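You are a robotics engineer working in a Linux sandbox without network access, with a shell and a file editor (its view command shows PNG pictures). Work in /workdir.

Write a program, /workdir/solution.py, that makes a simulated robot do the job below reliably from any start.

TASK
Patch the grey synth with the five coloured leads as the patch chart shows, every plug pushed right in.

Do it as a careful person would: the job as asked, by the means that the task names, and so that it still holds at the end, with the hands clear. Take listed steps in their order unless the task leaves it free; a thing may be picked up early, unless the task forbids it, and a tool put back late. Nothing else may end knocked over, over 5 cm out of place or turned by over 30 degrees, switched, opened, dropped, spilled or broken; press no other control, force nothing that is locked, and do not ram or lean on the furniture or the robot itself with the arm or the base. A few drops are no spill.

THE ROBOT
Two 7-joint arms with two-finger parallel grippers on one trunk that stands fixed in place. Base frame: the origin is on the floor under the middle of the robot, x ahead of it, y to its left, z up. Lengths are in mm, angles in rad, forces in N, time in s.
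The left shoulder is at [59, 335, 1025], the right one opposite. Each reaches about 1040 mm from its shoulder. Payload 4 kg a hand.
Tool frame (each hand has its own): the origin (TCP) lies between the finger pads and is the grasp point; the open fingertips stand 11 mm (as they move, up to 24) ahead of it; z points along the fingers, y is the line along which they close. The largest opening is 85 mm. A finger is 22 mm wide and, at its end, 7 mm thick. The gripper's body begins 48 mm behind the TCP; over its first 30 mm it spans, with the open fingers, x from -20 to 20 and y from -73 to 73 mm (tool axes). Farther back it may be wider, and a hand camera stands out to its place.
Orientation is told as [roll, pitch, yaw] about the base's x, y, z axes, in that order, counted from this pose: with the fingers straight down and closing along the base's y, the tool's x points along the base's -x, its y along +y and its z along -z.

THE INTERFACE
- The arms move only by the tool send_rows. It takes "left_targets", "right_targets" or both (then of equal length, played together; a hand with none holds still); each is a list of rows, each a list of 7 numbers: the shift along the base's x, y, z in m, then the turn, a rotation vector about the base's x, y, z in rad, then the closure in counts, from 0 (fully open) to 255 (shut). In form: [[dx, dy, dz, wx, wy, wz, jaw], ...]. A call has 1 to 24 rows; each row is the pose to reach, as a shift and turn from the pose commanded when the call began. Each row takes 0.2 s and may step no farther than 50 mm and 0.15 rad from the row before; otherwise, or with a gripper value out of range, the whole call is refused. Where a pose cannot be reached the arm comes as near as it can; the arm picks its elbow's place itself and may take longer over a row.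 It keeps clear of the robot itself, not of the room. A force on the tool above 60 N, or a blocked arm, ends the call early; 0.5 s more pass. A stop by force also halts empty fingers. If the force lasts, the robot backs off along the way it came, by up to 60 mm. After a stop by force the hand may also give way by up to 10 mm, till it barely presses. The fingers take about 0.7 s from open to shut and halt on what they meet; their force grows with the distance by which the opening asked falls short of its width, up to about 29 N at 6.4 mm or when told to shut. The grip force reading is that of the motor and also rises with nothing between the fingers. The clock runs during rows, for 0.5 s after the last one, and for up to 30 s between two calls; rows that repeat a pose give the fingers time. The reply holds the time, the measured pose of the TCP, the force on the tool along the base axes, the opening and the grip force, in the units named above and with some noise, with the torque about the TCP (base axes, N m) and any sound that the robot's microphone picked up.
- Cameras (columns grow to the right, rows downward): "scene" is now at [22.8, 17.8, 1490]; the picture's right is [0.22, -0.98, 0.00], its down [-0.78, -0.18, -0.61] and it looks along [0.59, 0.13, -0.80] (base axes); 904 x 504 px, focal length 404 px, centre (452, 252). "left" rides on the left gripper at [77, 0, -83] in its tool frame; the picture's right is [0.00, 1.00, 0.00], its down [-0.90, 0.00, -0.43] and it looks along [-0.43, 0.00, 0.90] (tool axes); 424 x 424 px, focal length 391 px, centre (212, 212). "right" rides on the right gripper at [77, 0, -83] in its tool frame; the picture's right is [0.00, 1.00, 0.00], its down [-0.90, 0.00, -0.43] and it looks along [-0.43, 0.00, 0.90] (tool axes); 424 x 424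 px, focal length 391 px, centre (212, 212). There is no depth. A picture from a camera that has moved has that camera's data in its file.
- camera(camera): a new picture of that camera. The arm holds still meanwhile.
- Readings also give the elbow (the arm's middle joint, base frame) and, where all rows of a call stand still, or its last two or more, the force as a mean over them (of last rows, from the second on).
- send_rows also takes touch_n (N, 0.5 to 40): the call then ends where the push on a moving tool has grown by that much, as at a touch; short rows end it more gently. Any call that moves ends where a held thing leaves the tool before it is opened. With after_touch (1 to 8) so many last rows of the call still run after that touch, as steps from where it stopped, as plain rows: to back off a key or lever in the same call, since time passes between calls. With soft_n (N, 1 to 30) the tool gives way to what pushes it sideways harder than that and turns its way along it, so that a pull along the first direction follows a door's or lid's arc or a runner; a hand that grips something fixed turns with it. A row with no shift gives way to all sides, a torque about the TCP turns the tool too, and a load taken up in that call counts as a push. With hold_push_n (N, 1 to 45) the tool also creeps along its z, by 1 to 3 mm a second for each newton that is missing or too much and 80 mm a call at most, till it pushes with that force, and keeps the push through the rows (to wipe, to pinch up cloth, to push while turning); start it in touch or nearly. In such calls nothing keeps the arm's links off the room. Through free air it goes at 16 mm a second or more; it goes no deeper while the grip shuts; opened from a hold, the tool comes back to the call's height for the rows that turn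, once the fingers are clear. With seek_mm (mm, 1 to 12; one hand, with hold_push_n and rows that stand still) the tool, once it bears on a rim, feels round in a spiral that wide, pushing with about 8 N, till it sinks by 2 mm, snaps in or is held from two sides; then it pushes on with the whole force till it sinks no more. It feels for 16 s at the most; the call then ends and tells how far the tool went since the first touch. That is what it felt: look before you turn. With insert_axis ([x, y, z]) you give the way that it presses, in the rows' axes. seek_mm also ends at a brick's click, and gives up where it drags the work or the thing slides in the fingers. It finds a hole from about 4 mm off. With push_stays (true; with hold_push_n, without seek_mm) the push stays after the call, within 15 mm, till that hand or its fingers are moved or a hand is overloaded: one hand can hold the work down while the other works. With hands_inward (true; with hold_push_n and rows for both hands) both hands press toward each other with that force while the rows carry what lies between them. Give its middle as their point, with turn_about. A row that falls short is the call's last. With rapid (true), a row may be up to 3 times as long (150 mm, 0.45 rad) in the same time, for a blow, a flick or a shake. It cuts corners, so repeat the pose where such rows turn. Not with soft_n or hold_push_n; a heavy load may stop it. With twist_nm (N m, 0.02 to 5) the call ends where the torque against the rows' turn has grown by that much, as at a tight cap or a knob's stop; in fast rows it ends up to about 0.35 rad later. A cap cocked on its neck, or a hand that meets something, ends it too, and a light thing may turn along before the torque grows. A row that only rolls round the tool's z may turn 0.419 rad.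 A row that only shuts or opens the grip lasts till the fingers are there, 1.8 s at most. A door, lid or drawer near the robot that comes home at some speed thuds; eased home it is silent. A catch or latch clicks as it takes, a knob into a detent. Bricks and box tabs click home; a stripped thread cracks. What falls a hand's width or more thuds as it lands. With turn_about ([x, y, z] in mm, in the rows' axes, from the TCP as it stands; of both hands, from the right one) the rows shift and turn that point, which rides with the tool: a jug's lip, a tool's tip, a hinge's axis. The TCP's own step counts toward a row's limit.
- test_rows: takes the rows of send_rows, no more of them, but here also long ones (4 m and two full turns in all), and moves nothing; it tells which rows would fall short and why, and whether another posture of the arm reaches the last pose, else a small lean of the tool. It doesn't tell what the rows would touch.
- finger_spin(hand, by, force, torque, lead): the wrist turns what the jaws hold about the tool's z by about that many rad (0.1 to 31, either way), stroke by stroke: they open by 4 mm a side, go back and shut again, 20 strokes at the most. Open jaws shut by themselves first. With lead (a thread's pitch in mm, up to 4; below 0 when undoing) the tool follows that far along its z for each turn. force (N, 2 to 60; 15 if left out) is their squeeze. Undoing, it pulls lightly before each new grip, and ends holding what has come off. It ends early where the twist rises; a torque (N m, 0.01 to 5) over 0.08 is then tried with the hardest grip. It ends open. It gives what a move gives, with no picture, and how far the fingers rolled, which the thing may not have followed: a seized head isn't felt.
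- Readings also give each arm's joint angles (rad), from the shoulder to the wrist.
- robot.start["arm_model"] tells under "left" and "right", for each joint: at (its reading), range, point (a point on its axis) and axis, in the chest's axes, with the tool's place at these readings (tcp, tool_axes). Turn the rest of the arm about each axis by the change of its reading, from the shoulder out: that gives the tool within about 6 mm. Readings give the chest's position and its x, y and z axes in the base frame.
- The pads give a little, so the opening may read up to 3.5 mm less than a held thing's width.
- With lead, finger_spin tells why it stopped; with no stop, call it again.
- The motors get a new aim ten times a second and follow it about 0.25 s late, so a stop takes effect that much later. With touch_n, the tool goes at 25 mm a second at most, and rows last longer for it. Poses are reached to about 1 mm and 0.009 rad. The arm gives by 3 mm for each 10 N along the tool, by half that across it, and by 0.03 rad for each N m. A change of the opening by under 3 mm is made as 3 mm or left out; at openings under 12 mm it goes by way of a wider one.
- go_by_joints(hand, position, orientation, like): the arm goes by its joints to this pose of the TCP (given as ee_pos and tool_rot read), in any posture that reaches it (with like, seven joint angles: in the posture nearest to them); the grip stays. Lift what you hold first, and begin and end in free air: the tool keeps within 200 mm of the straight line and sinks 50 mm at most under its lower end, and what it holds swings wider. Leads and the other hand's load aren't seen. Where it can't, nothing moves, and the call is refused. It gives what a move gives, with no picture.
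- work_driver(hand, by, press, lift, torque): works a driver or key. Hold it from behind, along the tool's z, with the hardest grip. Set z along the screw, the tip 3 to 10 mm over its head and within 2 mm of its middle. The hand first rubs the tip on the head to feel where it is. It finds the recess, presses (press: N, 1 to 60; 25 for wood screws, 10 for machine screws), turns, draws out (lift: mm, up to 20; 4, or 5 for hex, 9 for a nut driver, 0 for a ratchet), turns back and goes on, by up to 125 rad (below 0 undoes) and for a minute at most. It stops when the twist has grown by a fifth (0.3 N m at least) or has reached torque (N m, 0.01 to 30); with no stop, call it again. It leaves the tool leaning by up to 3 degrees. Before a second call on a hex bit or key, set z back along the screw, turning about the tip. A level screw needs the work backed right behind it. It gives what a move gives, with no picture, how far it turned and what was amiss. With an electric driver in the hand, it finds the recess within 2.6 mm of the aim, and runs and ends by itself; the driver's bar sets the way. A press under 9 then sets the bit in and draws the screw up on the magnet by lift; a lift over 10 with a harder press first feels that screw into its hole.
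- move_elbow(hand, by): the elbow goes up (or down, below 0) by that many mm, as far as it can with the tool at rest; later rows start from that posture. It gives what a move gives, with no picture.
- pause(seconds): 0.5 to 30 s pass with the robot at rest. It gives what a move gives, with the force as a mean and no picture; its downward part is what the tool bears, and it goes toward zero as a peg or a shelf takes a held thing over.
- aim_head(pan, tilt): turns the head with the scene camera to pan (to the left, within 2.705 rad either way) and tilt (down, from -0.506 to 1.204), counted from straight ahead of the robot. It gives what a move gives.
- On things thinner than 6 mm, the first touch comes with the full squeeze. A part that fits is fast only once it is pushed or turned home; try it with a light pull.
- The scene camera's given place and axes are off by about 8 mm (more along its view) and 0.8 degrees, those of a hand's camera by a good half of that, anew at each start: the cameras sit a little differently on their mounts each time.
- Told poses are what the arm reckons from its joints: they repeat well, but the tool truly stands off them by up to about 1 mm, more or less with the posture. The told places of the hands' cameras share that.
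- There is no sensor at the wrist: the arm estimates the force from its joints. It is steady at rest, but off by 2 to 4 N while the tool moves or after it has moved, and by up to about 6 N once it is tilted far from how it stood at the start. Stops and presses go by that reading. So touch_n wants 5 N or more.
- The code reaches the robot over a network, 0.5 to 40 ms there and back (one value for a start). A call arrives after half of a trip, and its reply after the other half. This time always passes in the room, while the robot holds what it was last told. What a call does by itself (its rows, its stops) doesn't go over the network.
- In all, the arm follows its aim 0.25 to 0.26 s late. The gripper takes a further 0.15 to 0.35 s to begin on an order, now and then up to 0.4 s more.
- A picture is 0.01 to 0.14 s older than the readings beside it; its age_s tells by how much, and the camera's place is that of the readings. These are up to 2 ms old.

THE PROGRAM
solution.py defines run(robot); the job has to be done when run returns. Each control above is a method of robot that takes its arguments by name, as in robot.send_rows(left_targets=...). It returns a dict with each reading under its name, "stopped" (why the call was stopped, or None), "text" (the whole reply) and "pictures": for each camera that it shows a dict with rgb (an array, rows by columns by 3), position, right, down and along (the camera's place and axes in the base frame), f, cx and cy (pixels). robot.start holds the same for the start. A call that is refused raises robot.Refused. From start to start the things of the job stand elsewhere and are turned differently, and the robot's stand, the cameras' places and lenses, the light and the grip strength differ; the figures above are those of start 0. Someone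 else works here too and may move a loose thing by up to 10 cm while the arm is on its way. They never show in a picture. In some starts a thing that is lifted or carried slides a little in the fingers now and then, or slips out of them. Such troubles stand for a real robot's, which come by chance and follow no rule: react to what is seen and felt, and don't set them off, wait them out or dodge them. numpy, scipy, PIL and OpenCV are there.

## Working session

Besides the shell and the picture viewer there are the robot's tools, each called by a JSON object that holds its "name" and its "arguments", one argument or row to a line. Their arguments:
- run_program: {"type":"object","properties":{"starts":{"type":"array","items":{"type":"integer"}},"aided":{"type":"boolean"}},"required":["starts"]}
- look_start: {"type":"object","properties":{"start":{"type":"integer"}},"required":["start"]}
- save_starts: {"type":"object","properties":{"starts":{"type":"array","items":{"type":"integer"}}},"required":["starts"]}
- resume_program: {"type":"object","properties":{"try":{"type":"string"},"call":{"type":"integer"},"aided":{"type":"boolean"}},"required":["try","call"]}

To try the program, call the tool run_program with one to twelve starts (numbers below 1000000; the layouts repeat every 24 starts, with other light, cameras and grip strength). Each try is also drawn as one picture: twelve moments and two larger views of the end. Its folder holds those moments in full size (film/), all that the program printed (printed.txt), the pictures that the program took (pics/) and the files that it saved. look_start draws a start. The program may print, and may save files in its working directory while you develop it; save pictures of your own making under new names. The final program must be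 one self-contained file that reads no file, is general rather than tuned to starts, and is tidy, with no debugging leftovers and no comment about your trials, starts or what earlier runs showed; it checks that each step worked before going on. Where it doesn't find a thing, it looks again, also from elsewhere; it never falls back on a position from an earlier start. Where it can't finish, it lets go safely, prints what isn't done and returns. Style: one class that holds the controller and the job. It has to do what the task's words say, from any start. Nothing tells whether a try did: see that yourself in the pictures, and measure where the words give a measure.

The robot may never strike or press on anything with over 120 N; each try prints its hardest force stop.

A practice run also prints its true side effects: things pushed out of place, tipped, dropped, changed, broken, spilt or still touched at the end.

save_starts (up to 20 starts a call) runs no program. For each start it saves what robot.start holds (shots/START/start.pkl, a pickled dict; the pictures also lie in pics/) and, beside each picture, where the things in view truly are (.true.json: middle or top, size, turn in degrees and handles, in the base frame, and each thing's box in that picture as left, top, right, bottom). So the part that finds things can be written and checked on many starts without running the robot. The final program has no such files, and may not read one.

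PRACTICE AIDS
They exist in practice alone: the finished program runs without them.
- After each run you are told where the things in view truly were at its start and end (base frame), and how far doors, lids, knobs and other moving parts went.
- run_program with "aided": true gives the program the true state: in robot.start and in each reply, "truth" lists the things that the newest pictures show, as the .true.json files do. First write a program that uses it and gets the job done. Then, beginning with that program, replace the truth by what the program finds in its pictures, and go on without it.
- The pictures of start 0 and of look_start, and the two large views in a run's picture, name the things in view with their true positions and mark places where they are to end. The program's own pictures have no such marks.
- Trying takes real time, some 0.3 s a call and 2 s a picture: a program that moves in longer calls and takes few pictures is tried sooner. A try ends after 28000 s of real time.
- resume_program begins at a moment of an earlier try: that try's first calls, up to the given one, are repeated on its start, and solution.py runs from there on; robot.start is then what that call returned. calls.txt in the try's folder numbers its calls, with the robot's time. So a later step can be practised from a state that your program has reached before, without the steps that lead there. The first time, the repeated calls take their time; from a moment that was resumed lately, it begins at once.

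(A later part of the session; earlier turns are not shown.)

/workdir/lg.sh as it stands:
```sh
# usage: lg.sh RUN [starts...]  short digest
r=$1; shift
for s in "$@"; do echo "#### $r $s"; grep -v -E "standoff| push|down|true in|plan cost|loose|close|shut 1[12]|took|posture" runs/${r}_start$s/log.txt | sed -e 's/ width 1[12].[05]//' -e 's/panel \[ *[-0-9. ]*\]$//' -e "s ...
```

```bash
cd /workdir && cat src/c_see.py src/d_map.py
```

```text
    # ------------------------------------------------------------------ pictures

    def look(self, camera='left'):
        """A new picture, with its colour cast taken out."""
        picture = self.robot.camera(camera=camera)['pictures'][camera]
        rgb = np.asarray(picture['rgb'], np.float32)
        grey = rgb.mean(2)
        neutral = (grey > 40) & (grey < 235) & (np.ptp(rgb, axis=2) < 0.25 * grey)
        if neutral.sum() > 500:
            rgb = rgb / np.median(rgb[neutral] / grey[neutral][:, None], 0)
        return SimpleNamespace(
            rgb=cv2.GaussianBlur(rgb, (0, 0), 0.6), on_hand=camera == 'left', tool=self.tool(),
            place=np.array(picture['position'], float), f=picture['f'],
            axes=np.array([picture['right'], picture['down'], picture['along']], float).T,
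            centre=np.array([picture['cx'], picture['cy']]) - 0.5)

    def look_from(self, *stations, then=()):
        """Pictures with the hand's camera at each station (x, y, z, yaw, tilt), ready to go through the poses then."""
        poses = [np.r_[place - hand_axes(yaw, 0, tilt) @ LENS, yaw, 0, tilt] for *place, yaw, tilt in stations]
        self.prepare(*poses, *then)
        views = []
        for pose in poses:
            if views:
                self.prepare(pose)
            self.jaw = OPEN
            self.travel(pose, rest=3)
            views.append(self.look())
        return views

    def project(self, view, points):
        seen = (points - view.place) @ view.axes
        if view.on_hand:
            seen = (seen - self.mount[:3]) @ Rotation.from_rotvec(self.mount[3:]).as_matrix()
        return view.centre + view.f * seen[..., :2] / np.maximum(seen[..., 2:], 1)

    # ------------------------------------------------------------------ the synth

    def at(self, places):
        """Base coordinates of places (u, d, h)."""
        x, y, yaw = self.panel
        return [x, y, TABLE] + np.asarray(places, float) @ [ahead(yaw - np.pi / 2), -ahead(yaw), UP]

    def local(self, points):
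        """The places (u, d, h) of points in base coordinates."""
        x, y, yaw = self.panel
        return (np.asarray(points, float) - [x, y, TABLE]) @ np.transpose([ahead(yaw - np.pi / 2), -ahead(yaw), UP])

    def best_pose(self, view, parts, poses):
        """The pose (x, y, yaw) at which a model fits a view best, and its score.

        Each part is a set of points (ahead, left, height), an image and the weight of its mean at these points.
        """
        scores = np.concatenate([
            sum(weight * sample(image, self.project(view, placed(points + TABLE * UP, some))).mean(1)
                for points, image, weight in parts)
            for some in np.array_split(poses, 1 + len(poses) // 10000)])
        return poses[scores.argmax()], scores.max()

    def match_synth(self, view, poses):
        """Fits a grey box with brown cheeks to a view, starting from the best of the poses given."""
        red, green, blue = cv2.split(view.rgb)
        warm = (red - blue) / (red + blue + 20)
        brown = np.clip(warm / 0.2, 0, 1) * np.clip((red - green) / (red + green + 20) / 0.08, 0, 1)
        cheeks = np.r_[grid(np.linspace(5, 90, 7), (-154, 154), [100]), grid([-1], (-154, 154), np.linspace(10, 90, 7))]
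        beside = np.r_[grid((15, 45, 80), (-140, 140), [97]), grid([0], (-140, 140), (20, 50, 80))]
        lid = grid((8, 30, 88), np.linspace(-135, 135, 10), [97])
        parts = (cheeks, brown, 1), (beside, brown, -0.7), (lid, np.clip(-warm / 0.06, -1, 1), 0.4)
        rough, _ = self.best_pose(view, parts, poses)
        return self.best_pose(view, parts, rough + grid(span(16, 2), span(8, 1), span(0.1, 0.01)))

    def read_chart(self, view):
        """Which jacks the chart's drawing of the panel joins by each colour; None if it doesn't read clearly."""
        def drawn(places):
            down = CHART_SCALE * (JACKS[0, 2] - places[:, 2])
            return np.c_[-down * np.sin(CHART_LEAN), -CHART_SCALE * places[:, 0], CHART_HEIGHT - down * np.cos(CHART_LEAN)]
        fits, _, saturation = tints(view.rgb)
        grey = view.rgb.mean(2)
        light = grey / cv2.medianBlur(np.clip(grey, 1, 255).astype(np.uint8), 41)
        marked = np.maximum.reduce([*fits.values(), np.clip(2.2 - 2.5 * light, 0, 1)])
        bluish = np.clip((view.rgb[..., 2] - view.rgb[..., 0]) / (grey + 10) / 0.15, 0, 1) * (1 - marked)
        dots = np.concatenate([JACKS + [u, 0, h] for u, h in ((0, 0), (3, 0), (-3, 0), (0, 3), (0, -3))])
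        band, paper = grid((-138, -104, 124, 138), [0], (68, 82)), grid((-138, -124, 104, 140), [0], (30, 44))
        parts = ((drawn(dots), marked, 1), (drawn(JACKS + [19, 0, 0]), marked, -0.5),
                 (drawn(band), bluish, 0.4), (drawn(paper), bluish, -0.4))
        rough, _ = self.best_pose(view, parts, grid(np.arange(780, 1060, 8), np.arange(-100, 480, 6), span(0.42, 0.06)))
        pose, score = self.best_pose(view, parts, rough + grid(span(12, 2), span(6, 1), span(0.06, 0.015)))
        pixels = self.project(view, placed(drawn(dots) + TABLE * UP, pose)[0])
        fits['white'] = np.clip(2.5 * light - 1.6, 0, 1) * (saturation < 0.2)
        patch = {}
        for colour, fit in fits.items():
            rows = sample(fit, pixels).reshape(-1, 2, len(JACKS) // 2).mean(0)
            second, first = np.sort(rows)[:, -2:].T
            if score < 0.7 or (first < 0.4).any() or (second > first / 2).any():
                return None
            patch[colour] = (int(rows[0].argmax()), int(rows[1].argmax()) + len(JACKS) // 2)
        self.chart = pose
        return patch if len(set(sum(patch.values(), ()))) == 2 * len(patch) else None

    def find_patch(self, overview):
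        """Reads the chart until two pictures agree."""
        self.chart = self.panel + [220, 0, 0]
        readings = [self.read_chart(overview)]
        for aside, back in ((0, 330), (-70, 340), (70, 340), (-140, 360), (140, 360), (0, 300)):
            station = (self.chart[0] - back, min(self.chart[1] + aside, self.wall - 120), TABLE + 430, 0, 1.05)
            patch = self.read_chart(*self.look_from(station))
            if patch and patch in readings:
                return patch
            readings.append(patch)
        raise RuntimeError('the chart could not be read')

    def find_edges(self, view):
        """The x of the bright table's front edge and the y of its left one, where the wall is."""
        def darkest_step(xs, ys, axis, inward):
            points = grid(xs, ys, [TABLE]).reshape(len(xs), len(ys), 3)
            inside, outside = (sample(light, self.project(view, points + way * np.array(inward))) for way in (1, -1))
            return np.median(inside - outside, 1 - axis).argmax()
        light = np.log(view.rgb.mean(2) + 5)
        xs, ys = np.arange(250, self.panel[0] - 150, 2), np.arange(self.panel[1] + 200, 700, 2)
        front = xs[darkest_step(xs, self.panel[1] + span(220, 10), 0, (7, 0, 0))]
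        return np.array([front, ys[darkest_step(front + np.arange(20, 400, 10), ys, 1, (0, -7, 0))]])

    def sight_jacks(self, view, reach=4):
        """Sightings of the empty jacks that show within reach of where they are expected."""
        across, step = span(7 + reach, 0.25), 0.25
        patch = grid(across, [0], across)
        ring = np.clip((np.hypot(*np.meshgrid(span(7, step), span(7, step))) - 5.5) / 0.8 + 0.5, 0, 1)
        grey, found = view.rgb.mean(2), []
        for jack in set(range(len(JACKS))) - set(self.filled):
            pixels = self.project(view, self.at(JACKS[jack] + patch))
            if pixels.min() < 0 or pixels.max() > len(grey) - 1:
                continue
            fit = cv2.matchTemplate(sample(grey, pixels).reshape(len(across), -1), ring.astype(np.float32),
                                    cv2.TM_CCOEFF_NORMED)
            best = np.unravel_index(fit.argmax(), fit.shape)
            if fit.max() > 0.7 and 0 < min(best) and max(best) < len(fit) - 1:
                u, h = np.array(ndimage.center_of_mass(np.maximum(fit - fit.max() + 0.04, 0))) * step - reach
                found.append((view, jack, self.project(view, self.at(JACKS[jack] + [u, 0, h]))))
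        return found

    def fit_panel(self):
        """Fits the panel's pose and the camera's seat to all sightings. Gives the usual miss in pixels."""
        def misses(values):
            self.panel, self.mount = values[:3], values[3:]
            jacks = self.at(JACKS)
            return np.concatenate([self.project(view, jacks[jack]) - pixel for view, jack, pixel in self.sightings]
                                  + [self.mount / ([8] * 3 + [0.016] * 3)])
        fit = least_squares(misses, np.r_[self.panel, self.mount], loss='soft_l1',
                            x_scale=[1, 1, 0.005] + [1] * 3 + [0.005] * 3)
        return np.median(np.abs(misses(fit.x)))

    def follow_panel(self, *views):
        """Takes up small shifts of the synth. Tells whether its jacks are still about where they were."""
        sightings, before = [sighting for view in views for sighting in self.sight_jacks(view, 5)], self.panel

        def misses(panel):
            self.panel = panel
            jacks = self.at(JACKS)
            return np.concatenate([self.project(view, jacks[jack]) - pixel for view, jack, pixel in sightings]
                                  + [(panel - before) / [4, 4, 0.006]])
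        fit = least_squares(misses, before, loss='soft_l1', x_scale=[1, 1, 0.005])
        return np.median(np.abs(misses(fit.x))) < 1.5 and len(sightings) >= len(views)

    def find_panel(self):
        """Finds the synth with the head camera, then measures its jacks with the hand's. Gives the head's view."""
        anywhere = grid(np.arange(480, 880, 10), np.arange(-200, 520, 5), span(0.7, 0.07))
        for pan, hand_y in ((0.25, 340), (0.05, 340), (0.4, -100)):
            aside = [360, hand_y, 1120, 0, 0, 0]
            self.prepare(aside)
            self.travel(aside)
            self.state = self.robot.aim_head(pan=pan, tilt=0.85)
            overview = self.look('scene')
            self.panel, score = self.match_synth(overview, anywhere)
            if score < 0.5:
                continue
            rough, corner = self.panel, self.find_edges(overview)
            self.edge, self.wall = corner
            view, = self.look_from((*self.at([0, 150, 340]), rough[2], 0.78))
            self.panel, _ = self.match_synth(view, rough + grid(span(40, 4), span(40, 3), span(0.16, 0.02)))
            self.sightings = self.sight_jacks(view, 9)
            if len(self.sightings) < 2:
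                continue
            self.fit_panel()
            for view in self.look_from(*[(*self.at([u, 110, 215]), self.panel[2] / 2 + turn, 0.78)
                                         for u, turn in ((-70, 0), (0, -0.5), (0, 0.5), (70, 0))]):
                self.sightings += self.sight_jacks(view, 7)
                miss = self.fit_panel()
            if miss < 1 and len(self.sightings) > 7:
                self.edge, self.wall = corner + (self.panel - rough)[:2]
                return overview
        raise RuntimeError('the synth was not found')

    def barrel_shifts(self, view, colour, middle, axis):
        """How far along the axis a barrel's front and back show off those of a plug at middle; NaN if unseen."""
        image = np.log(view.rgb.mean(2) + 5) if colour == 'white' else tints(view.rgb)[0][colour]
        side = np.cross(axis, middle - view.place)
        axes, shifts, found = np.array([axis, side / np.linalg.norm(side)]), span(12, 0.1), []
        for end, aside in ((BARREL_FRONT, 3.8), (BARREL_BACK, 4.7)):
            slant = abs((middle - view.place) @ axis + end) / np.linalg.norm(side)
            rim = end + np.sign(end) * slant * np.sqrt(PLUG_RADIUS ** 2 - aside ** 2)
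            points = middle + grid(rim + shifts, np.outer((-1, 1), aside + span(0.5, 0.5)).ravel()) @ axes
            profile = sample(image, self.project(view, points)).reshape(len(shifts), -1).mean(1)
            fall = ndimage.gaussian_filter1d(profile, 5, order=1, mode='nearest') * -np.sign(end)
            found.append(shifts[fall.argmax()] if fall.max() > 0.004 else np.nan)
        return np.array(found)

    # ------------------------------------------------------------------ the leads on the table

    def read_map(self, layer, points):
        return sample(layer, points[..., :2] - self.map.corner)

    def draw_map(self, view, fresh=0.0):
        """Enters a view in the map where no view has looked more steeply down, and in a cone fresh wide."""
        pixels = self.project(view, self.map.points).astype(np.float32)
        rows, columns = (np.indices(view.rgb.shape[:2]) - view.centre[::-1, None, None]) / view.f
        clear = np.uint8((rows < 0.09) | (np.abs(columns) < 0.3))
        hidden = [grid((-161, 161), (3, -102), (0, 102))]
        hidden += [JACKS[jack] + grid((-8, 8), (0, 42), (-8, 8)) for jack in self.filled]
        for box in hidden:
            cv2.fillConvexPoly(clear, cv2.convexHull(np.int32(self.project(view, self.at(box)).round())), 0)
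        seen = cv2.remap(clear, pixels, None, cv2.INTER_NEAREST) > 0
        rgb = cv2.remap(view.rgb, pixels, None, cv2.INTER_LINEAR, borderMode=cv2.BORDER_REPLICATE)
        layers, hue, saturation = tints(rgb)
        layers['white'] = np.clip(3 - 10 * saturation, 0, 1) * bright_strips(
            rgb.mean(2), np.maximum.reduce([*layers.values()]), seen & (self.map.points[..., 0] > self.edge + 12))
        tan = np.uint8((saturation > 0.3) & (np.abs(hue - 28) < 13) & seen & (self.map.points[..., 0] > self.edge + 25))
        layers['foreign'] = cv2.dilate(cv2.erode(tan, np.ones((7, 7))), np.ones((35, 35)))
        slant = np.linalg.norm(self.map.points[..., :2] - view.place[:2], axis=2) / (view.place[2] - TABLE)
        better = seen & (slant < np.maximum(self.map.slant, fresh))
        self.map.slant[better] = slant[better]
        for name, layer in layers.items():
            self.map.layers.setdefault(name, np.zeros(seen.shape, np.float32))[better] = layer[better]

    def survey(self, apart, out, height):
        """Maps the table round the synth, a pixel to the mm. Tells whether the synth is where it was."""
        corner = np.round(self.panel[:2]) - [400, 450]
        x, y = np.meshgrid(np.arange(620) + corner[0], np.arange(900) + corner[1])
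        self.map = SimpleNamespace(corner=corner, layers={}, slant=np.full(x.shape, np.inf),
                                   points=np.dstack([x, y, np.full(x.shape, TABLE + PLUG_RADIUS)]))
        places = self.at([(-apart, out, height), (0, out + 30, height), (apart, out, height)])
        places[:, 1] = np.clip(places[:, 1], -150, self.wall - 110)
        views = self.look_from(*[(*place, 0, 0.52) for place in places[::1 if self.pose()[1] > self.panel[1] else -1]])
        for view in views:
            self.draw_map(view)
        return any(self.sight_jacks(view) for view in views)

    def match_plug(self, colour, poses):
        """How well a plug of that colour fits the map at each pose (x, y, yaw)."""
        barrel = grid(np.linspace(-15.5, 11.5, 10), (-4.5, -2, 0, 2, 4.5))
        tail = grid(np.arange(-40, -18, 3), [0])
        sides = grid(np.linspace(-15, 11, 8), (-7.5, 7.5))
        ends = np.r_[grid((14.5, 17, 21), (-4.5, -3, 3, 4.5)), grid((-19, -23, -27), (-6, 6))]
        return sum(weight * self.read_map(self.map.layers[colour], placed(points, poses)).mean(1)
                   for points, weight in ((barrel, 0.75), (tail, 0.25), (sides, -0.4), (ends, -0.6)))

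    def loose_plugs(self, colour):
        """The plugs of that colour that the map shows on the table."""
        thick = cv2.blur(self.map.layers[colour], (9, 9)) > 0.7
        thick &= cv2.blur(self.map.layers[colour], (35, 35)) < 0.62
        spots = self.map.points[::2, ::2, :2][thick[::2, ::2]]
        if not len(spots):
            return []
        poses = np.array([(x, y, yaw) for x, y in spots for yaw in np.arange(0, 2 * np.pi, np.pi / 15)])
        scores = np.concatenate([self.match_plug(colour, some) for some in np.array_split(poses, 1 + len(poses) // 9999)])
        plugs = []
        while len(plugs) < 2 - list(self.filled.values()).count(colour) and scores.max() > 0.35:
            pose = poses[scores.argmax()]
            for size in (1, 0.25):
                trials = pose + size * grid(span(3, 1), span(3, 1), span(0.16, 0.04))
                fits = self.match_plug(colour, trials)
                pose = trials[fits.argmax()]
            along, aside = relative(poses, pose)
            scores[(np.abs(along) < 25) & (np.abs(aside) < 9)] = 0
            if fits.max() > 0.5:
                plugs.append(SimpleNamespace(colour=colour, pose=pose, score=fits.max()))
        return plugs

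    def mapped_points(self, colour):
        """The x and y of points on the lead of that colour."""
        mask = cv2.morphologyEx(np.uint8(self.map.layers[colour] > 0.45), cv2.MORPH_OPEN, np.ones((2, 2)))
        _, labels, stats, _ = cv2.connectedComponentsWithStats(mask)
        solid = (mask > 0) & (stats[labels, cv2.CC_STAT_AREA] > 30) & (self.map.points[..., 0] > self.edge + 10)
        return self.map.points[::2, ::2, :2][solid[::2, ::2]]

    def trace_cord(self, plug):
        """Poses (x, y, yaw toward the plug) along the cord behind a plug, 5 mm apart."""
        crossing = 0.3 * np.maximum.reduce([self.map.layers[colour] for colour in COLOURS])
        layer = cv2.GaussianBlur(np.maximum(self.map.layers[plug.colour], crossing), (0, 0), 1.2)
        turns, feeler = span(0.45, 0.05), grid(np.arange(-18, 0, 3), [0])
        path = [plug.pose + BOOT_END * ahead(plug.pose[2])]
        while len(path) < 32:
            fits = self.read_map(layer, placed(feeler, path[-1] + np.outer(turns, UP))).mean(1) - 0.25 * np.abs(turns)
            if fits.max() < 0.12:
                break
            yaw = path[-1][2] + turns[fits.argmax()]
            path.append(np.r_[path[-1][:2], yaw] - 5 * ahead(yaw))
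```

```bash
cd /workdir && cat src/e_plan.py
```

```text
    # ------------------------------------------------------------------ choosing the next plug

    def collides(self, pose):
        """Whether a hand pose is out of reach or meets the wall, the synth, a seated plug or other things."""
        axes = hand_axes(*pose[3:])
        if np.linalg.norm(pose[:3] + axes @ WRIST - SHOULDER) > WRIST_REACH or abs(pose[3]) > 2.3:
            return True
        points = pose[:3] + self.outline @ axes.T
        u, d, h = self.local(points).T
        hit = (np.abs(u) < SYNTH_HALF_WIDTH + 4) & (d < 5) & (d > -SYNTH_DEPTH - 4) & (h < SYNTH_HEIGHT + 4)
        for jack in self.filled:
            hit |= (np.abs(u - JACKS[jack, 0]) < 12) & (d > 0) & (d < 42) & (h < JACKS[jack, 2] + 9)
        hit |= (h < 85) & (self.read_map(self.map.layers['foreign'], points) > 0.5)
        return hit.any() or points[:, 1].max() > self.wall - 6

    def grasp_for(self, pose, grips=GRIPS):
        """The first of the grips that the hand can take at a pose (x, y, yaw); None if it can take none."""
        return next((grasp for grip in grips if not self.collides(grasp := table_grasp(pose, *grip))), None)

    @staticmethod
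    def clearance(pose, points, own=False):
        """The distance from the axis of a plug at that pose to the nearest of the points on a lead."""
        along, aside = relative(points, pose)
        distance = np.hypot(along - np.clip(along, -10, 15), aside)
        itself = (np.abs(aside) < 4) & (along > 10) & (along < PIN_TIP + 4)
        if own:
            itself |= (along < BARREL_FRONT + 4) & (np.abs(aside) < 9.5 + 0.6 * np.maximum(-20 - along, 0))
        return distance[~itself].min(initial=100)

    def room_at(self, plug, colours=COLOURS):
        return min(self.clearance(plug.pose, self.mapped_points(colour), colour == plug.colour) for colour in colours)

    def failures(self, plug):
        """How often a plug has been left lying where it is."""
        return sum(other.colour == plug.colour and np.linalg.norm((other.pose - plug.pose)[:2]) < 15
                   for other in self.setbacks)

    def empty_jacks(self, colour):
        return [jack for jack in self.patch[colour] if jack not in self.filled]

    def on_table(self, *places):
        """The x and y of places (u, d)."""
        return self.at(np.c_[np.array(places, float), np.zeros(len(places))])[:, :2]

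    def loop_shape(self, colour):
        """Points below a lead once it has both its plugs in."""
        left, right = np.sort(JACKS[list(self.patch[colour]), 0])
        middle, half = (left + right) / 2, max(22, 0.32 * (right - left))
        depth = 182 - 0.1 * (right - left)
        return polyline(*self.on_table((left, 0), (left, 45), (middle - half, depth - 35), (middle, depth),
                                       (middle + half, depth - 35), (right, 45), (right, 0)))

    def trailing_shape(self, jack, pose):
        """Where a loose plug at pose is drawn when the other one goes to a jack, and points below the lead then."""
        u = JACKS[jack, 0]
        anchor, socket, boot = self.on_table((u, 150), (u, 0), (u, 50))
        offset = pose[:2] - anchor
        place = anchor + offset * np.clip(np.linalg.norm(offset), 110, 190) / np.linalg.norm(offset)
        bend = self.on_table((u, 180))[0]
        bend = place + (bend - place) * 160 / np.linalg.norm(bend - place)
        yaw = np.arctan2(*(place - bend)[::-1])
        return np.r_[place, yaw], polyline(socket, boot, bend, place + BARREL_FRONT * ahead(yaw)[:2])

    def stages(self, colour):
        """The states that a lead may pass through, its present one first, and the moves between them.

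        A move is (plug, jack, next state, cost); the cost is for a plug that is hard to get at and for
        a cord that would come to cross itself.
        """
        def move(pose, jack, stage, cost=0.0):
            cost += 0.8 * (self.grasp_for(pose) is None) + 0.2 * (self.grasp_for(pose, GRIPS[:1]) is None)
            return SimpleNamespace(colour=colour, pose=pose), jack, stage, cost
        empty = self.empty_jacks(colour)
        poses = [plug.pose for plug in self.loose_plugs(colour)]
        now = SimpleNamespace(points=self.mapped_points(colour), jacks=[], moves=[], doubt=3, begun=len(empty) == 1)
        stages = [now, SimpleNamespace(points=self.loop_shape(colour), jacks=empty, moves=[], doubt=7, begun=False)]
        for index, pose in enumerate(poses):
            for jack in empty:
                if len(poses) == 1:
                    now.moves.append(move(pose, jack, 1, len(empty) - 1))
                    continue
                other, last = poses[1 - index], sum(empty) - jack
                trailed, points = self.trailing_shape(jack, other)
                side = np.sign(relative(other[None], pose)[1][0])
                crossed = side * (JACKS[jack, 0] - self.local(np.r_[other[:2], 0])[0]) < 20
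                twisted = side * (JACKS[jack, 0] - JACKS[last, 0]) < 0
                now.moves.append(move(pose, jack, len(stages), 0.4 * crossed + 0.03 * twisted))
                stages.append(SimpleNamespace(points=points, jacks=[jack], moves=[move(trailed, last, 1, 0.02)],
                                              doubt=10, begun=True))
        return stages

    def stuck_plug(self):
        """A plug of a lead that the fingers can't get at and that no other step will free; None if there is none."""
        finished = [colour for colour in COLOURS if not self.empty_jacks(colour)]
        for colour in COLOURS:
            plugs = self.loose_plugs(colour)
            if all(self.grasp_for(plug.pose) is None or self.room_at(plug, [colour, *finished]) < ROOM - 6
                   for plug in plugs):
                for plug in plugs:
                    if self.failures(plug) < 2:
                        return plug
        return None

    def plan(self):
        """The plug and jack that begin the order in which plugs are least likely to lie under or beside other leads."""
        leads = [self.stages(colour) for colour in COLOURS]

        @cache
        def risk(lead, stage, index, other, other_stage):
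            mine, theirs = leads[lead][stage], leads[other][other_stage]
            room = self.clearance(mine.moves[index][0].pose, theirs.points, other == lead)
            return 1 / (1 + np.exp((room - ROOM) / max(mine.doubt, theirs.doubt)))

        @cache
        def best(state):
            present = [stages[stage] for stages, stage in zip(leads, state)]
            filled = frozenset(self.filled).union(*(stage.jacks for stage in present))
            if any(lean_for(jack, filled) is None for jack in set(sum(self.patch.values(), ())) - filled):
                return np.inf, None
            options = []
            for lead, stage in enumerate(state):
                for index, (plug, jack, following, cost) in enumerate(present[lead].moves):
                    cost += max(risk(lead, stage, index, *other) for other in enumerate(state))
                    cost *= 1 + 0.08 * len(filled)
                    cost += 0.2 * bool(lean_for(jack, filled)) + 0.05 * sum(other.begun for other in present)
                    cost += 0 if any(state) else 0.5 * max(self.failures(plug) - 1, 0)
                    options.append((cost + best((*state[:lead], following, *state[lead + 1:]))[0], (plug, jack)))
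            return min(options, key=lambda option: option[0], default=(0, None))
        cost, step = best((0,) * len(leads))
        self.note('plan cost', round(cost, 2))
        return step if cost < np.inf else None

    def plan_drag(self, plug):
        """The hand's poses that pinch the cord of a plug that is hard to get at and draw it free; None if none do."""
        cord = self.trace_cord(plug)
        own = self.mapped_points(plug.colour)
        others = np.concatenate([self.mapped_points(colour) for colour in COLOURS if colour != plug.colour])
        leg = np.r_[polyline(plug.pose + 15 * ahead(plug.pose[2]), cord[0]), cord]
        moving = np.linalg.norm(own[:, None] - leg[:, :2], axis=2).min(1, initial=100) < 8
        fixed = np.r_[others, own[~moving]]
        seated = [jack for jack in self.patch[plug.colour] if jack in self.filled]
        loops = np.concatenate([self.loop_shape(colour) for colour in COLOURS if colour != plug.colour])
        options = []
        for index in range(3, len(cord)):
            pinch, length = cord[index], 5 * index - BOOT_END
            along, aside = relative(fixed, pinch)
            room = np.hypot(np.maximum(np.abs(along) - 4, 0), aside).min(initial=100)
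            seen = self.read_map(self.map.layers[plug.colour], pinch[None])[0] > 0.4
            grasp = self.grasp_for(pinch, CORD_GRIPS)
            if room < 12 or pinch[0] < self.edge + 10 or not seen or grasp is None:
                continue
            for direction, distance in grid(np.arange(0, 2 * np.pi, np.pi / 8), (45, 80, 120)):
                path, end = [pinch], plug.pose
                for part in np.linspace(0.2, 1, 5):
                    place = pinch[:2] + part * distance * ahead(direction)[:2]
                    yaw = nearest_turn(np.arctan2(*(end[:2] - place)[::-1]), path[-1][2])
                    end = np.r_[place, yaw] + np.linalg.norm(plug.pose[:2] - pinch[:2]) * ahead(yaw)
                    path.append(np.r_[place, yaw])
                if np.cos(direction - pinch[2]) > 0.45 or min(place[0], end[0] - 30) < self.edge + 15:
                    continue
                cost = 0.002 * length + 0.001 * distance + 0.5 * grasp[5] + max(0, 24 - room) / 30 + max(0, 17 - room) / 4
                cost += 1 / (1 + np.exp((self.clearance(end, fixed) - ROOM - 5) / 8))
                cost += 0.25 * (self.clearance(end, loops) < ROOM + 5)
                cost += 0.4 * (min(self.clearance(pose, others) for pose in path) < 12)
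                for jack in seated:
                    boot, anchor = self.on_table((JACKS[jack, 0], 40), (JACKS[jack, 0], 150))
                    cost += 10 * (np.linalg.norm(place - boot) > 0.75 * (LEAD_LENGTH - 27 - length))
                    cost += 0.004 * abs(np.linalg.norm(end[:2] - anchor) - 150)
                options.append((cost, grasp[5], path, end))
        for cost, tilt, path, end in sorted(options, key=lambda option: option[0]):
            poses = np.array([table_grasp(pose, tilt, dict(CORD_GRIPS)[tilt]) for pose in path])
            if cost < 10 and self.grasp_for(end) is not None and not any(map(self.collides, poses)):
                self.note('drag plan', round(cost, 2), 'pinch', self.uv(path[0]), tilt, 'to', self.uv(path[-1]), 'plug to', self.uv(end))
                return poses[[0, 2, -1]]
        return None
```

```bash
cd /workdir && cat src/f_act.py src/z_dbg.py
```

```text
    # ------------------------------------------------------------------ handling a plug

    def look_closely(self, place, grasp, *then):
        """Maps the table afresh from straight above a place, ready to go through a grasp and the poses then."""
        view, = self.look_from((*place[:2], TABLE + 230, grasp[3], 0.35), then=(grasp, *then))
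        self.draw_map(view, fresh=0.3)

    def grip(self, grasp, jaw):
        """Comes down on a grasp pose and shuts the fingers. Gives their opening; None if something is in the way."""
        self.set_jaw(jaw)
        over = grasp + np.r_[20 * UP, 0, 0, 0]
        if not self.travel(np.r_[over[:2], self.pose()[2], over[3:]], over, step=20, rest=2):
            return None
        self.settle(over)
        before = self.force()
        arrived = self.travel(grasp, step=6, rest=2)
        self.note('down', self.pose() - grasp, self.force() - before)
        if not arrived or (self.force() - before)[2] > 6 or self.pose()[2] > grasp[2] + 1.8:
            return None
        self.set_jaw(SHUT)
        return self.set_jaw(SHUT)

    def let_go(self):
        """Opens the fingers a little and leaves the way they point, till the hand is high over everything."""
        if self.jaw == SHUT:
            self.set_jaw(FOR_PLUG)
            self.set_jaw(FOR_PLUG)
        for _ in range(3):
            here = self.pose()
            away = here + np.r_[-self.tool()[1][:, 2] * np.clip(TABLE + 135 - here[2], 0, 110), 0, 0, 0]
            if self.travel(away, np.r_[away[:2], max(here[2], TABLE + 190), here[3], 0, here[5]], step=25):
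                return

    def carry(self, *stops, point=TCP):
        """Like travel, but slowly and minding the force, lest something that has caught shift the synth."""
        for index, stop in enumerate(stops, 1):
            self.travel(stop, point=point, step=15, rest=2 * (index == len(stops)), touch_n=SNAG_FORCE)
            if (self.state['stopped'] or self.state['left_grip_width'] < 1
                    or np.linalg.norm((self.pose(point) - stop)[:3]) > 6):
                self.note('   stalled', self.force(), self.state['left_grip_width'])
                return False
        return True

    def drag(self, plug):
        """Draws a plug by its cord to where the fingers have room for it."""
        poses = self.plan_drag(plug)
        if poses is not None:
            self.look_closely(poses[0], *poses)
            poses = self.plan_drag(self.found_again(plug) or plug)
        if poses is None:
            return False
        width = self.grip(poses[0], FOR_CORD)
        self.note('pinch', width)
        drawn = bool(width) and self.carry(*poses + np.r_[14 * UP, 0, 0, 0])
        if drawn:
            self.travel(poses[-1] + np.r_[3 * UP, 0, 0, 0], step=6)
        self.let_go()
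        return drawn

    def found_again(self, plug):
        near = [other for other in self.loose_plugs(plug.colour) if np.linalg.norm((other.pose - plug.pose)[:2]) < 12]
        return near[0] if near else None

    def route(self, start, jack):
        """The poses by which a plug is taken from a hand pose at the table to where its jack can be seen."""
        u, d, _ = self.local(start[:3])
        way = [np.r_[start[:2], TABLE + CARRY_HEIGHT, start[3:]]]
        if d < 30:
            way.append(np.r_[self.at([u, 50, CARRY_HEIGHT]), start[3:]])
        return [*way, np.r_[self.at([JACKS[jack, 0], 50, CARRY_HEIGHT + 10]), self.panel[2], 0, 0.61]]

    def ready_to_insert(self, colour, hold):
        """Whether a picture shows the synth in its place and the plug in the fingers as it was gripped."""
        view = self.look()
        place, axes = view.tool
        axis = axes @ hand_axes(0, 0, hold.tilt)[0]
        shifts = self.barrel_shifts(view, colour, place + axes @ hold.tip - PIN_TIP * axis, axis)
        before = self.panel
        in_place = self.follow_panel(view)
        self.note('front', shifts, 'tilt', round(hold.tilt, 2), 'width', self.state['left_grip_width'], in_place, 'panel', (self.panel - before) * [1, 1, 100])
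        self.checked &= in_place
        return in_place and (np.abs(shifts) < 2).any()

    def transfer(self, plug, grasp, jack):
        """Takes a plug from the table to a jack and pushes it home; if that fails, puts it back."""
        width = self.grip(grasp, FOR_PLUG)
        self.note('shut', width)
        if width is None or abs(width - 2 * PLUG_RADIUS) > 2:
            return False
        hold = held(plug.pose, self.pose())
        start = self.pose(hold.tip)
        way = self.route(start, jack)
        if self.carry(*way, point=hold.tip) and self.ready_to_insert(plug.colour, hold) and self.insert(hold, jack):
            return True
        self.put_back(start, way[:-1], hold.tip)
        return False

    def put_back(self, start, way, tip):
        here = self.pose(tip)
        if self.state['left_grip_width'] < PLUG_RADIUS:
            return
        over = way[::-1] if np.linalg.norm(here[:2] - start[:2]) > 15 else []
        rise = [np.r_[here[:2], TABLE + CARRY_HEIGHT, here[3:]]] if over else []
        self.travel(*rise, *over, start + np.r_[20 * UP, 0, 0, 0], point=tip, step=15)
        self.carry(start + np.r_[4 * UP, 0, 0, 0], point=tip)

    def lean_at(self, jack):
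        return lean_for(jack, frozenset(self.filled))

    def jack_axes(self, jack):
        """The directions into a jack, and to the right and up as the hand leans there."""
        return hand_axes(self.panel[2], self.lean_at(jack), 0) * [1, 1, -1]

    def jack_pose(self, jack, tilt, *offset):
        """The hand's pose, told for the pin's tip, at an offset along a jack's axes."""
        place = self.at(JACKS[jack]) + self.jack_axes(jack) @ offset
        return np.r_[place, self.panel[2], self.lean_at(jack), tilt]

    def depth(self, tip, jack):
        return (self.pose(tip)[:3] - self.at(JACKS[jack])) @ ahead(self.panel[2])

    def push_home(self, tip, jack, pushed, unloaded):
        """Pushes a plug on from the depth commanded so far, and eases off. Tells whether it snapped in."""
        forward, _, up = self.jack_axes(jack).T
        way, snapped = forward + 0.08 * up, False
        for target in (18, 20.5, 23, 25.5, 28, 30.5):
            self.nudge((target - pushed) * way)
            pushed = target
            self.note(' push', pushed, (self.pose(tip)[:3] - self.at(JACKS[jack])) @ self.jack_axes(jack), self.force() - unloaded)
            depth = self.depth(tip, jack)
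            snapped = self.heard('snap') and depth > PIN_LENGTH - 4
            if snapped or depth > PIN_LENGTH + 4 or (unloaded - self.force()) @ forward > PUSH_FORCE:
                break
        self.nudge((depth + 1 - pushed) * way, step=4)
        return snapped

    def insert(self, hold, jack):
        """Feels for the jack with the pin and pushes the plug home; else ends clear of the panel."""
        forward, tip, pose_at = ahead(self.panel[2]), hold.tip, partial(self.jack_pose, jack, hold.tilt)
        over = pose_at(-18, 0, max(25, 85 - JACKS[jack, 2]))
        if self.carry(over, pose_at(-12, 0, 0.7), point=tip):
            for right, high in ((0, 0), (0, 2.2), (0, -2.2), (2, 0), (-2, 0), (0, 4.4), (2, 2.5), (-2, 2.5)):
                aim = pose_at(-4, right, high + 0.7)
                self.travel(aim, point=tip, step=3, rest=2)
                if not self.settle(aim, tip):
                    self.note('   unsettled', self.pose(tip) - aim)
                    break
                unloaded = self.force()
                self.nudge(11 * forward)
                self.note(' probe', right, high, (self.pose(tip)[:3] - self.at(JACKS[jack])) @ self.jack_axes(jack), self.force() - unloaded, 'roll', round(aim[4], 2))
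                if self.depth(tip, jack) > 3.3:
                    if self.push_home(tip, jack, 7, unloaded):
                        return True
                    self.nudge(-(self.depth(tip, jack) + 8) * forward, step=4)
                    break
                self.nudge(-11 * forward, step=4)
            self.travel(pose_at(-14, 0, 0), point=tip, step=4)
        self.travel(over, point=tip, step=12)
        return False

    def press_in(self, jack, out):
        """Grips a plug that stands out of its jack and pushes it home."""
        tip = held(np.zeros(3), table_grasp(np.zeros(3), *GRIPS[0])).tip
        high, over, on = (self.jack_pose(jack, GRIPS[0][0], PIN_LENGTH - out, 0, height) for height in (130, 50, 0))
        self.prepare(high, on)
        self.jaw = FOR_PLUG
        if self.travel(high, over, point=tip, step=25) and self.carry(on, point=tip):
            unloaded = self.force()
            self.set_jaw(SHUT)
            self.set_jaw(SHUT)
            self.push_home(tip, jack, PIN_LENGTH - out, unloaded)
        self.let_go()

    # ------------------------------------------------------------------ the job

    def inspect(self):
        """How far each plug stands out of its jack, NaN if it is gone; None if the synth had to be found anew."""
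        stations = np.array([-110, 0, 125])
        views = self.look_from(*[(*self.at([u, 110, 215]), self.panel[2], 0.78) for u in stations])
        if not self.follow_panel(*views):
            self.find_panel()
            return None
        outs = {}
        for jack, colour in self.filled.items():
            view = views[np.abs(stations - JACKS[jack, 0]).argmin()]
            middle = self.at(JACKS[jack] + [0, BARREL_FRONT, 0])
            outs[jack] = -self.barrel_shifts(view, colour, middle, ahead(self.panel[2]))[1]
        self.note('inspect', *(f'{self.filled[jack][0]}{jack}:{out:.1f}' for jack, out in outs.items()))
        return outs

    def check_panel(self):
        """Sees that the synth is in place and its plugs are in, more strictly after the pop of one coming out."""
        outs = self.inspect()
        if outs is None:
            return
        self.checked, limit, self.popped = True, 2.5 if self.popped else 6, False
        for jack, out in outs.items():
            if np.isnan(out):
                del self.filled[jack]
            elif out > limit and self.lean_at(jack) is None:
                raise RuntimeError(f'the {self.filled[jack]} plug stands out and cannot be got at')
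            elif out > limit:
                self.press_in(jack, out)
                self.checked = False

    def place(self, plug, jack):
        """Takes a plug to its jack or, if the fingers have no room for it, draws it to where they have."""
        grasp = self.grasp_for(plug.pose)
        self.note('==', plug.colour, jack, self.uv(plug.pose), 'room', round(self.room_at(plug)))
        if jack is None or grasp is None:
            return self.drag(plug)
        self.look_closely(plug.pose, grasp, *self.route(grasp, jack), self.jack_pose(jack, grasp[5], -20, 0, 20))
        plug = self.found_again(plug)
        if plug is None:
            self.note('not found again')
            return False
        self.note('close', self.uv(plug.pose), round(plug.score, 2), 'room', round(self.room_at(plug)))
        grasp = self.grasp_for(plug.pose)
        if grasp is None or self.room_at(plug) < ROOM - 2 * self.failures(plug):
            return self.drag(plug)
        seated = self.transfer(plug, grasp, jack)
        self.let_go()
        if seated:
            self.filled[jack] = plug.colour
            self.checked &= len(self.filled) < 2 * len(COLOURS)
        return seated

    def next_step(self):
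        """The plug to deal with next and its jack, which is None if it only has to be freed."""
        stuck = self.stuck_plug()
        return (stuck, None) if stuck else self.plan()

    def patch_all(self):
        self.clear_the_stage()
        self.patch = self.find_patch(self.find_panel())
        self.note('panel', self.panel, self.mount, len(self.sightings), 'wall', round(self.wall), 'edge', round(self.edge), self.patch)
        searches = 0
        for _ in range(ROUNDS):
            if self.popped or not self.checked:
                self.check_panel()
            elif len(self.filled) == 2 * len(COLOURS):
                return
            elif not self.survey(*SURVEYS[searches % len(SURVEYS)]):
                self.note('no jacks seen')
                self.checked, searches = False, searches + 1
            elif (step := self.next_step()) is None:
                searches += 1
                if searches > len(SURVEYS):
                    raise RuntimeError('no more plugs were found that can be put in')
            elif self.place(*step):
                searches = 0
            else:
                self.setbacks.append(step[0])
        raise RuntimeError('too many attempts failed')

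    def run(self):
        try:
            self.patch_all()
        except (RuntimeError, self.robot.Refused) as trouble:
            open_leads = [colour for colour in COLOURS if list(self.filled.values()).count(colour) < 2]
            print(f'Not done: {trouble}. Leads not patched: {", ".join(open_leads) or "none"}.')
        self.let_go()
        self.travel(HOME)


def run(robot):
    Patcher(robot).run()


import pickle as _pk, time as _tm, traceback as _tb
np.set_printoptions(precision=2, suppress=True, linewidth=220, legacy='1.25')
class _Robot:
    def __init__(s, r): s.r = r; s.start = r.start; s.Refused = r.Refused; s.n = 0; s.log = open('log.txt', 'w'); s.rec = []; s.truth = {}; s.state = None; s.t0 = _tm.time()
    def __getattr__(s, k):
        f = getattr(s.r, k)
        def g(**kw):
            r = f(**kw); s.n += 1
            extra = [l[:130] for l in r['text'].split('\n') if l != 'heard: snap' and any(w in l for w in ('heard', 'leant', 'short', 'block', 'left the', 'slid', 'could not'))]
            if extra or r.get('stopped'): print('   [%d]' % s.n, (r.get('stopped') or '')[:110], extra, file=s.log, flush=True)
            if 'left_ee_pos' in r: s.state = {a: b for a, b in r.items() if a not in ('pictures', 'truth')}
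            if k == 'camera':
                s.truth = r.get('truth') or []
                s.rec.append(dict(n=s.n, cam=kw['camera'], pic={a: b for a, b in r['pictures'][kw['camera']].items() if a != 'rgb'}, truth=s.truth, state=s.state))
            return r
        return g
class _Dbg(Patcher):
    def note(s, *a): print('[%d]' % s.robot.n, *a, file=s.robot.log, flush=True)
    def uv(s, p): return (*s.local([*p[:2], 0])[:2].round().astype(int).tolist(), round(np.degrees(nearest_turn(p[2] - s.panel[2], 0))))
    def next_step(s):
        s.note('loose', ' '.join(c[0].upper() + str(s.uv(p.pose)) for c in COLOURS for p in s.loose_plugs(c)))
        col = {'red': (255, 0, 0), 'green': (0, 255, 0), 'blue': (60, 60, 255), 'yellow': (255, 255, 0), 'white': (255, 255, 255), 'foreign': (90, 0, 90)}
        V = sum(s.map.layers[k][..., None] * np.array(col[k]) for k in col) + (s.map.slant < 9)[..., None] * 40
        cv2.imwrite('map%03d.png' % s.robot.n, np.clip(V, 0, 255).astype(np.uint8).transpose(1, 0, 2)[::-1, ::-1, ::-1])
        t = _tm.process_time(); r = Patcher.next_step(s); s.note('plan cost time', round(_tm.process_time() - t, 1)); return r
    def look(s, camera='left'):
        v = Patcher.look(s, camera); s.robot.rec[-1].update(panel=s.panel, mount=s.mount, filled=dict(s.filled), jaw=s.jaw, wall=s.wall, edge=s.edge)
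        if s.jaw == SHUT:
            p, R = s.tool()
            for t in s.robot.truth:
                if t['name'].endswith('plug') and np.linalg.norm(t['centre'] - p) < 35: s.note('   true in hand', R.T @ (t['centre'] - p), t['yaw'], t['tilt'])
        return v
    def travel(s, *a, **k):
        ok = Patcher.travel(s, *a, **k)
        if not ok and (s.state['stopped'] or k.get('rest', 1)): s.note('   NOT ARRIVED', np.array(a[-1]), s.pose(k.get('point', TCP)), np.array(s.state['left_joint angles']), s.state['left_elbow'])
        s.elbow = max(getattr(s, 'elbow', -999), s.state['left_elbow'][1] - s.wall) if s.chart is not None else -999
        return ok
def run(robot):
    r = _Robot(robot); p = _Dbg(r)
    try: p.run()
    except Exception: _tb.print_exc(file=r.log); print('EXC')
    p.note('end', p.state['time_s'], 'real', round(_tm.time() - r.t0), 'elbow', round(p.elbow), len(p.filled)); print('filled', len(p.filled), 'time', p.state['time_s'], 'setbacks', len(p.setbacks))
    _pk.dump(r.rec, open('rec.pkl', 'wb'))
```

{"name": "run_program", "arguments": {
  "starts": [0,13],
  "aided": true
}}

```text
start 0: the program ran to its end; ended at 838 s after 546 calls; force stops 0; side effects: none; picture: runs/012_start0/film.png
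truly, at the start (base frame, mm): green patch lead middle [604.0, 402.0, 733.0]; green plug middle [698.0, 408.0, 736.0], turned -99.0 degrees; green plug middle [692.0, 366.0, 736.0], turned -99.0 degrees; red patch lead middle [557.0, 262.0, 733.0]; red plug middle [629.0, 322.0, 736.0], turned -63.0 degrees; red plug middle [648.0, 284.0, 736.0], turned -63.0 degrees; white patch lead middle [522.0, 154.0, 733.0]; white plug middle [616.0, 149.0, 736.0], turned -105.0 degrees; white plug middle [605.0, 109.0, 736.0], turned -105.0 degrees; yellow patch lead middle [470.0, 30.0, 733.0]; yellow plug middle [562.0, 52.0, 736.0], turned -90.0 degrees; yellow plug middle [562.0, 10.0, 736.0], turned -90.0 degrees; blue patch lead middle [518.0, -37.0, 733.0]; blue plug middle [609.0, -62.0, 736.0], turned -119.0 degrees; blue plug middle [589.0, -99.0, 736.0], turned -119.0 degrees; patch synth middle [726.0, 75.0, 780.0], turned -87.0 degrees
truly, at the end (base frame, mm): green patch lead middle [595.0, 52.0, 776.0]; green plug middle [668.0, 6.0, 802.0], turned 92.0 degrees; green plug middle [665.0, 63.0, 767.0], turned -87.0 degrees; red patch lead middle [606.0, 112.0, 791.0]; red plug middle [663.0, 101.0, 767.0], turned -87.0 degrees; red plug middle [658.0, 195.0, 802.0], turned -86.0 degrees; white patch lead middle [583.0, 28.0, 754.0]; white plug middle [651.0, 125.0, 738.0], turned -56.0 degrees; white plug middle [670.0, -51.0, 767.0], turned -87.0 degrees; yellow patch lead middle [586.0, 101.0, 759.0]; yellow plug middle [659.0, 177.0, 767.0], turned -87.0 degrees; yellow plug middle [666.0, 44.0, 802.0], turned -87.0 degrees; blue patch lead middle [584.0, 48.0, 767.0]; blue plug middle [667.0, 25.0, 767.0], turned -87.0 degrees; blue plug middle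 [664.0, 82.0, 802.0], turned -87.0 degrees; patch synth middle [726.0, 75.0, 780.0], turned -87.0 degrees
Not done: too many attempts failed. Leads not patched: white.
filled 9 time 838.0 setbacks 34

start 13: the program ran to its end; ended at 595 s after 350 calls; force stops 0; side effects: none; picture: runs/012_start13/film.png
truly, at the start (base frame, mm): green patch lead middle [591.0, 367.0, 733.0]; green plug middle [676.0, 406.0, 736.0], turned -78.0 degrees; green plug middle [685.0, 365.0, 736.0], turned -78.0 degrees; red patch lead middle [525.0, 209.0, 733.0]; red plug middle [601.0, 263.0, 736.0], turned -68.0 degrees; red plug middle [617.0, 224.0, 736.0], turned -68.0 degrees; white patch lead middle [484.0, 88.0, 734.0]; white plug middle [553.0, 151.0, 736.0], turned -58.0 degrees; white plug middle [573.0, 115.0, 736.0], turned -63.0 degrees; yellow patch lead middle [538.0, 50.0, 733.0]; yellow plug middle [632.0, 55.0, 736.0], turned -100.0 degrees; yellow plug middle [625.0, 13.0, 736.0], turned -100.0 degrees; blue patch lead middle [612.0, -125.0, 733.0]; blue plug middle [705.0, -136.0, 736.0], turned -110.0 degrees; blue plug middle [691.0, -175.0, 736.0], turned -110.0 degrees; model head middle [511.0, -255.0, 740.0], turned -60.0 degrees
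truly, at the end (base frame, mm): green patch lead middle [608.0, 114.0, 780.0]; green plug middle [686.0, 67.0, 802.0], turned -101.0 degrees; green plug middle [696.0, 123.0, 767.0], turned -101.0 degrees; red patch lead middle [628.0, 228.0, 765.0]; red plug middle [720.0, 254.0, 802.0], turned -100.0 degrees; red plug middle [703.0, 160.0, 767.0], turned -101.0 degrees; white patch lead middle [601.0, 59.0, 770.0]; white plug middle [679.0, 30.0, 802.0], turned -101.0 degrees; white plug middle [675.0, 11.0, 767.0], turned -101.0 degrees; yellow patch lead middle [625.0, 176.0, 762.0]; yellow plug middle [717.0, 235.0, 767.0], turned -100.0 degrees; yellow plug middle [693.0, 104.0, 802.0], turned -101.0 degrees; blue patch lead middle [615.0, 105.0, 774.0]; blue plug middle [689.0, 86.0, 767.0], turned -101.0 degrees; blue plug middle [700.0, 141.0, 802.0], turned -100.0 degrees; patch synth middle [758.0, 121.0, 780.0], turned -101.0 degrees
filled 10 time 595.3 setbacks 0
```

```bash
cd /workdir && sh lg.sh 012 0 | head -120; ls runs/012_start0 | head -80
```

```text
#### 012 0
[28] panel [676.76  72.18   0.05] [ 2.09  2.65 -0.14  0.    0.01 -0.01] 41 wall 484 edge 389 
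[34] == yellow 7 (16, 116, -3) room 34
[46] front [-0.4  0.7] tilt 0.26 True 
[52]  probe 0 0 [ 4.62 -0.8  -0.82] [-5.4  1.5  1.3] roll 0.0
[63] == green 10 (-292, -29, -11) room 38
[79] front [-1.5 -0.4] tilt 0.26 True 
[84]  probe 0 0 [ 4.49 -0.58 -0.47] [-4.1  0.8 -0.5] roll 0.0
[97] == yellow 4 (49, 107, -66) room 41
[108] front [-0.9  0.1] tilt 0.26 True 
[113]  probe 0 0 [ 4.51 -0.65 -0.27] [-3.4  0.3  1.7] roll 0.0
[124] == blue 11 (132, 75, -31) room 34
[136] front [-0.9  0.2] tilt 0.26 True 
[142]  probe 0 0 [ 4.94 -0.52 -0.64] [-4.7  1.7 -0.1] roll 0.52
[155] == white 13 (-39, 69, -18) room 30
[166] front [-2.9 -0.8] tilt 0.26 True 
[170]  probe 0 0 [ 4.92 -0.55 -0.2 ] [-5.2  0.9 -0.3] roll 0.0
[182] == red 0 (-212, 19, 32) room 35
[193] front [-0.6 -0.3] tilt 0.52 True 
[198]  probe 0 0 [ 4.86 -0.29 -0.11] [-3.3  0.   0.7] roll 0.0
[210] == red 9 (-250, 29, 50) room 100
[224] front [-1.3 -0.2] tilt 0.26 True 
[230]  probe 0 0 [ 4.64 -0.44 -0.34] [-4.   0.3 -0.3] roll 0.0
[242] == white None (-68, 35, 38) room 24
[242] drag plan 1.77 pinch (-28, 88, 35) 0.26 to (26, 148, 41) plug to (-18, 97, 41)
[244] drag plan 1.73 pinch (-24, 92, 37) 0.26 to (29, 151, 41) plug to (-18, 97, 41)
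[251] pinch 2.3
[264] == green None (-102, 110, 63) room 1
[264] drag plan 1.46 pinch (21, 169, 92) 0.0 to (-6, 93, 94) plug to (-142, 103, 94)
[266] drag plan 1.45 pinch (21, 169, 89) 0.0 to (-6, 93, 94) plug to (-142, 103, 94)
[273] pinch 2.7
[286] == white None (-43, 35, 42) room 2
[292] == white None (-42, 35, 41) room 2
[298] == blue 3 (172, 76, -70) room 51
[311] front [-1.1 -0.2] tilt 0.26 True 
[317]  probe 0 0 [ 4.69 -0.61 -0.37] [-4.   1.5  1.3] roll 0.0
[328] == green 5 (-147, 107, 87) room 30
[341] front [-2.  -1.2] tilt 0.26 True 
[345]  probe 0 0 [ 5.49 -0.23  0.4 ] [-3.6  1.1  1.4] roll 0.0
[358] == white None (-55, 22, 32) room 17
[364] == white None (-55, 22, 31) room 11
[370] == white 6 (-55, 22, 31) room 11
[376] == white 6 (-55, 21, 31) room 19
[382] == white 6 (-55, 22, 31) room 11
[388] == white 6 (-55, 22, 32) room 17
[394] == white 6 (-55, 22, 32) room 17
[400] == white 6 (-55, 22, 31) room 11
[406] == white 6 (-56, 21, 32) room 12
[412] == white 6 (-55, 22, 30) room 11
[418] == white 6 (-55, 21, 31) room 19
[424] == white 6 (-55, 21, 31) room 18
[430] == white 6 (-55, 22, 32) room 18
[436] == white 6 (-56, 21, 31) room 12
[442] == white 6 (-55, 22, 31) room 11
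[448] == white 6 (-56, 21, 32) room 12
[454] == white 6 (-55, 22, 32) room 18
[460] == white 6 (-55, 22, 32) room 17
[466] == white 6 (-55, 22, 31) room 11
[472] == white 6 (-55, 22, 31) room 11
[478] == white 6 (-55, 22, 31) room 11
[484] == white 6 (-56, 21, 31) room 12
[490] == white 6 (-56, 21, 32) room 12
[496] == white 6 (-55, 22, 31) room 11
[502] == white 6 (-56, 21, 32) room 18
[508] == white 6 (-55, 22, 32) room 17
[514] == white 6 (-56, 21, 32) room 18
[520] == white 6 (-56, 21, 32) room 12
[526] == white 6 (-56, 21, 32) room 12
[532] == white 6 (-55, 21, 31) room 18
[538] == white 6 (-55, 21, 31) room 18
[544] == white 6 (-56, 21, 32) room 10
[546] end 838.0 real 815 elbow -99 9
calls.txt
film
film.png
log.txt
map034.png
map063.png
map097.png
map124.png
map155.png
map182.png
map210.png
map242.png
map264.png
map286.png
map292.png
map298.png
map328.png
map358.png
map364.png
map370.png
map376.png
map382.png
map388.png
map394.png
map400.png
map406.png
map412.png
map418.png
map424.png
map430.png
map436.png
map442.png
map448.png
map454.png
map460.png
map466.png
map472.png
map478.png
map484.png
map490.png
map496.png
map502.png
map508.png
map514.png
map520.png
map526.png
map532.png
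map538.png
map544.png
pics
printed.txt
rec.pkl
solution.py
```

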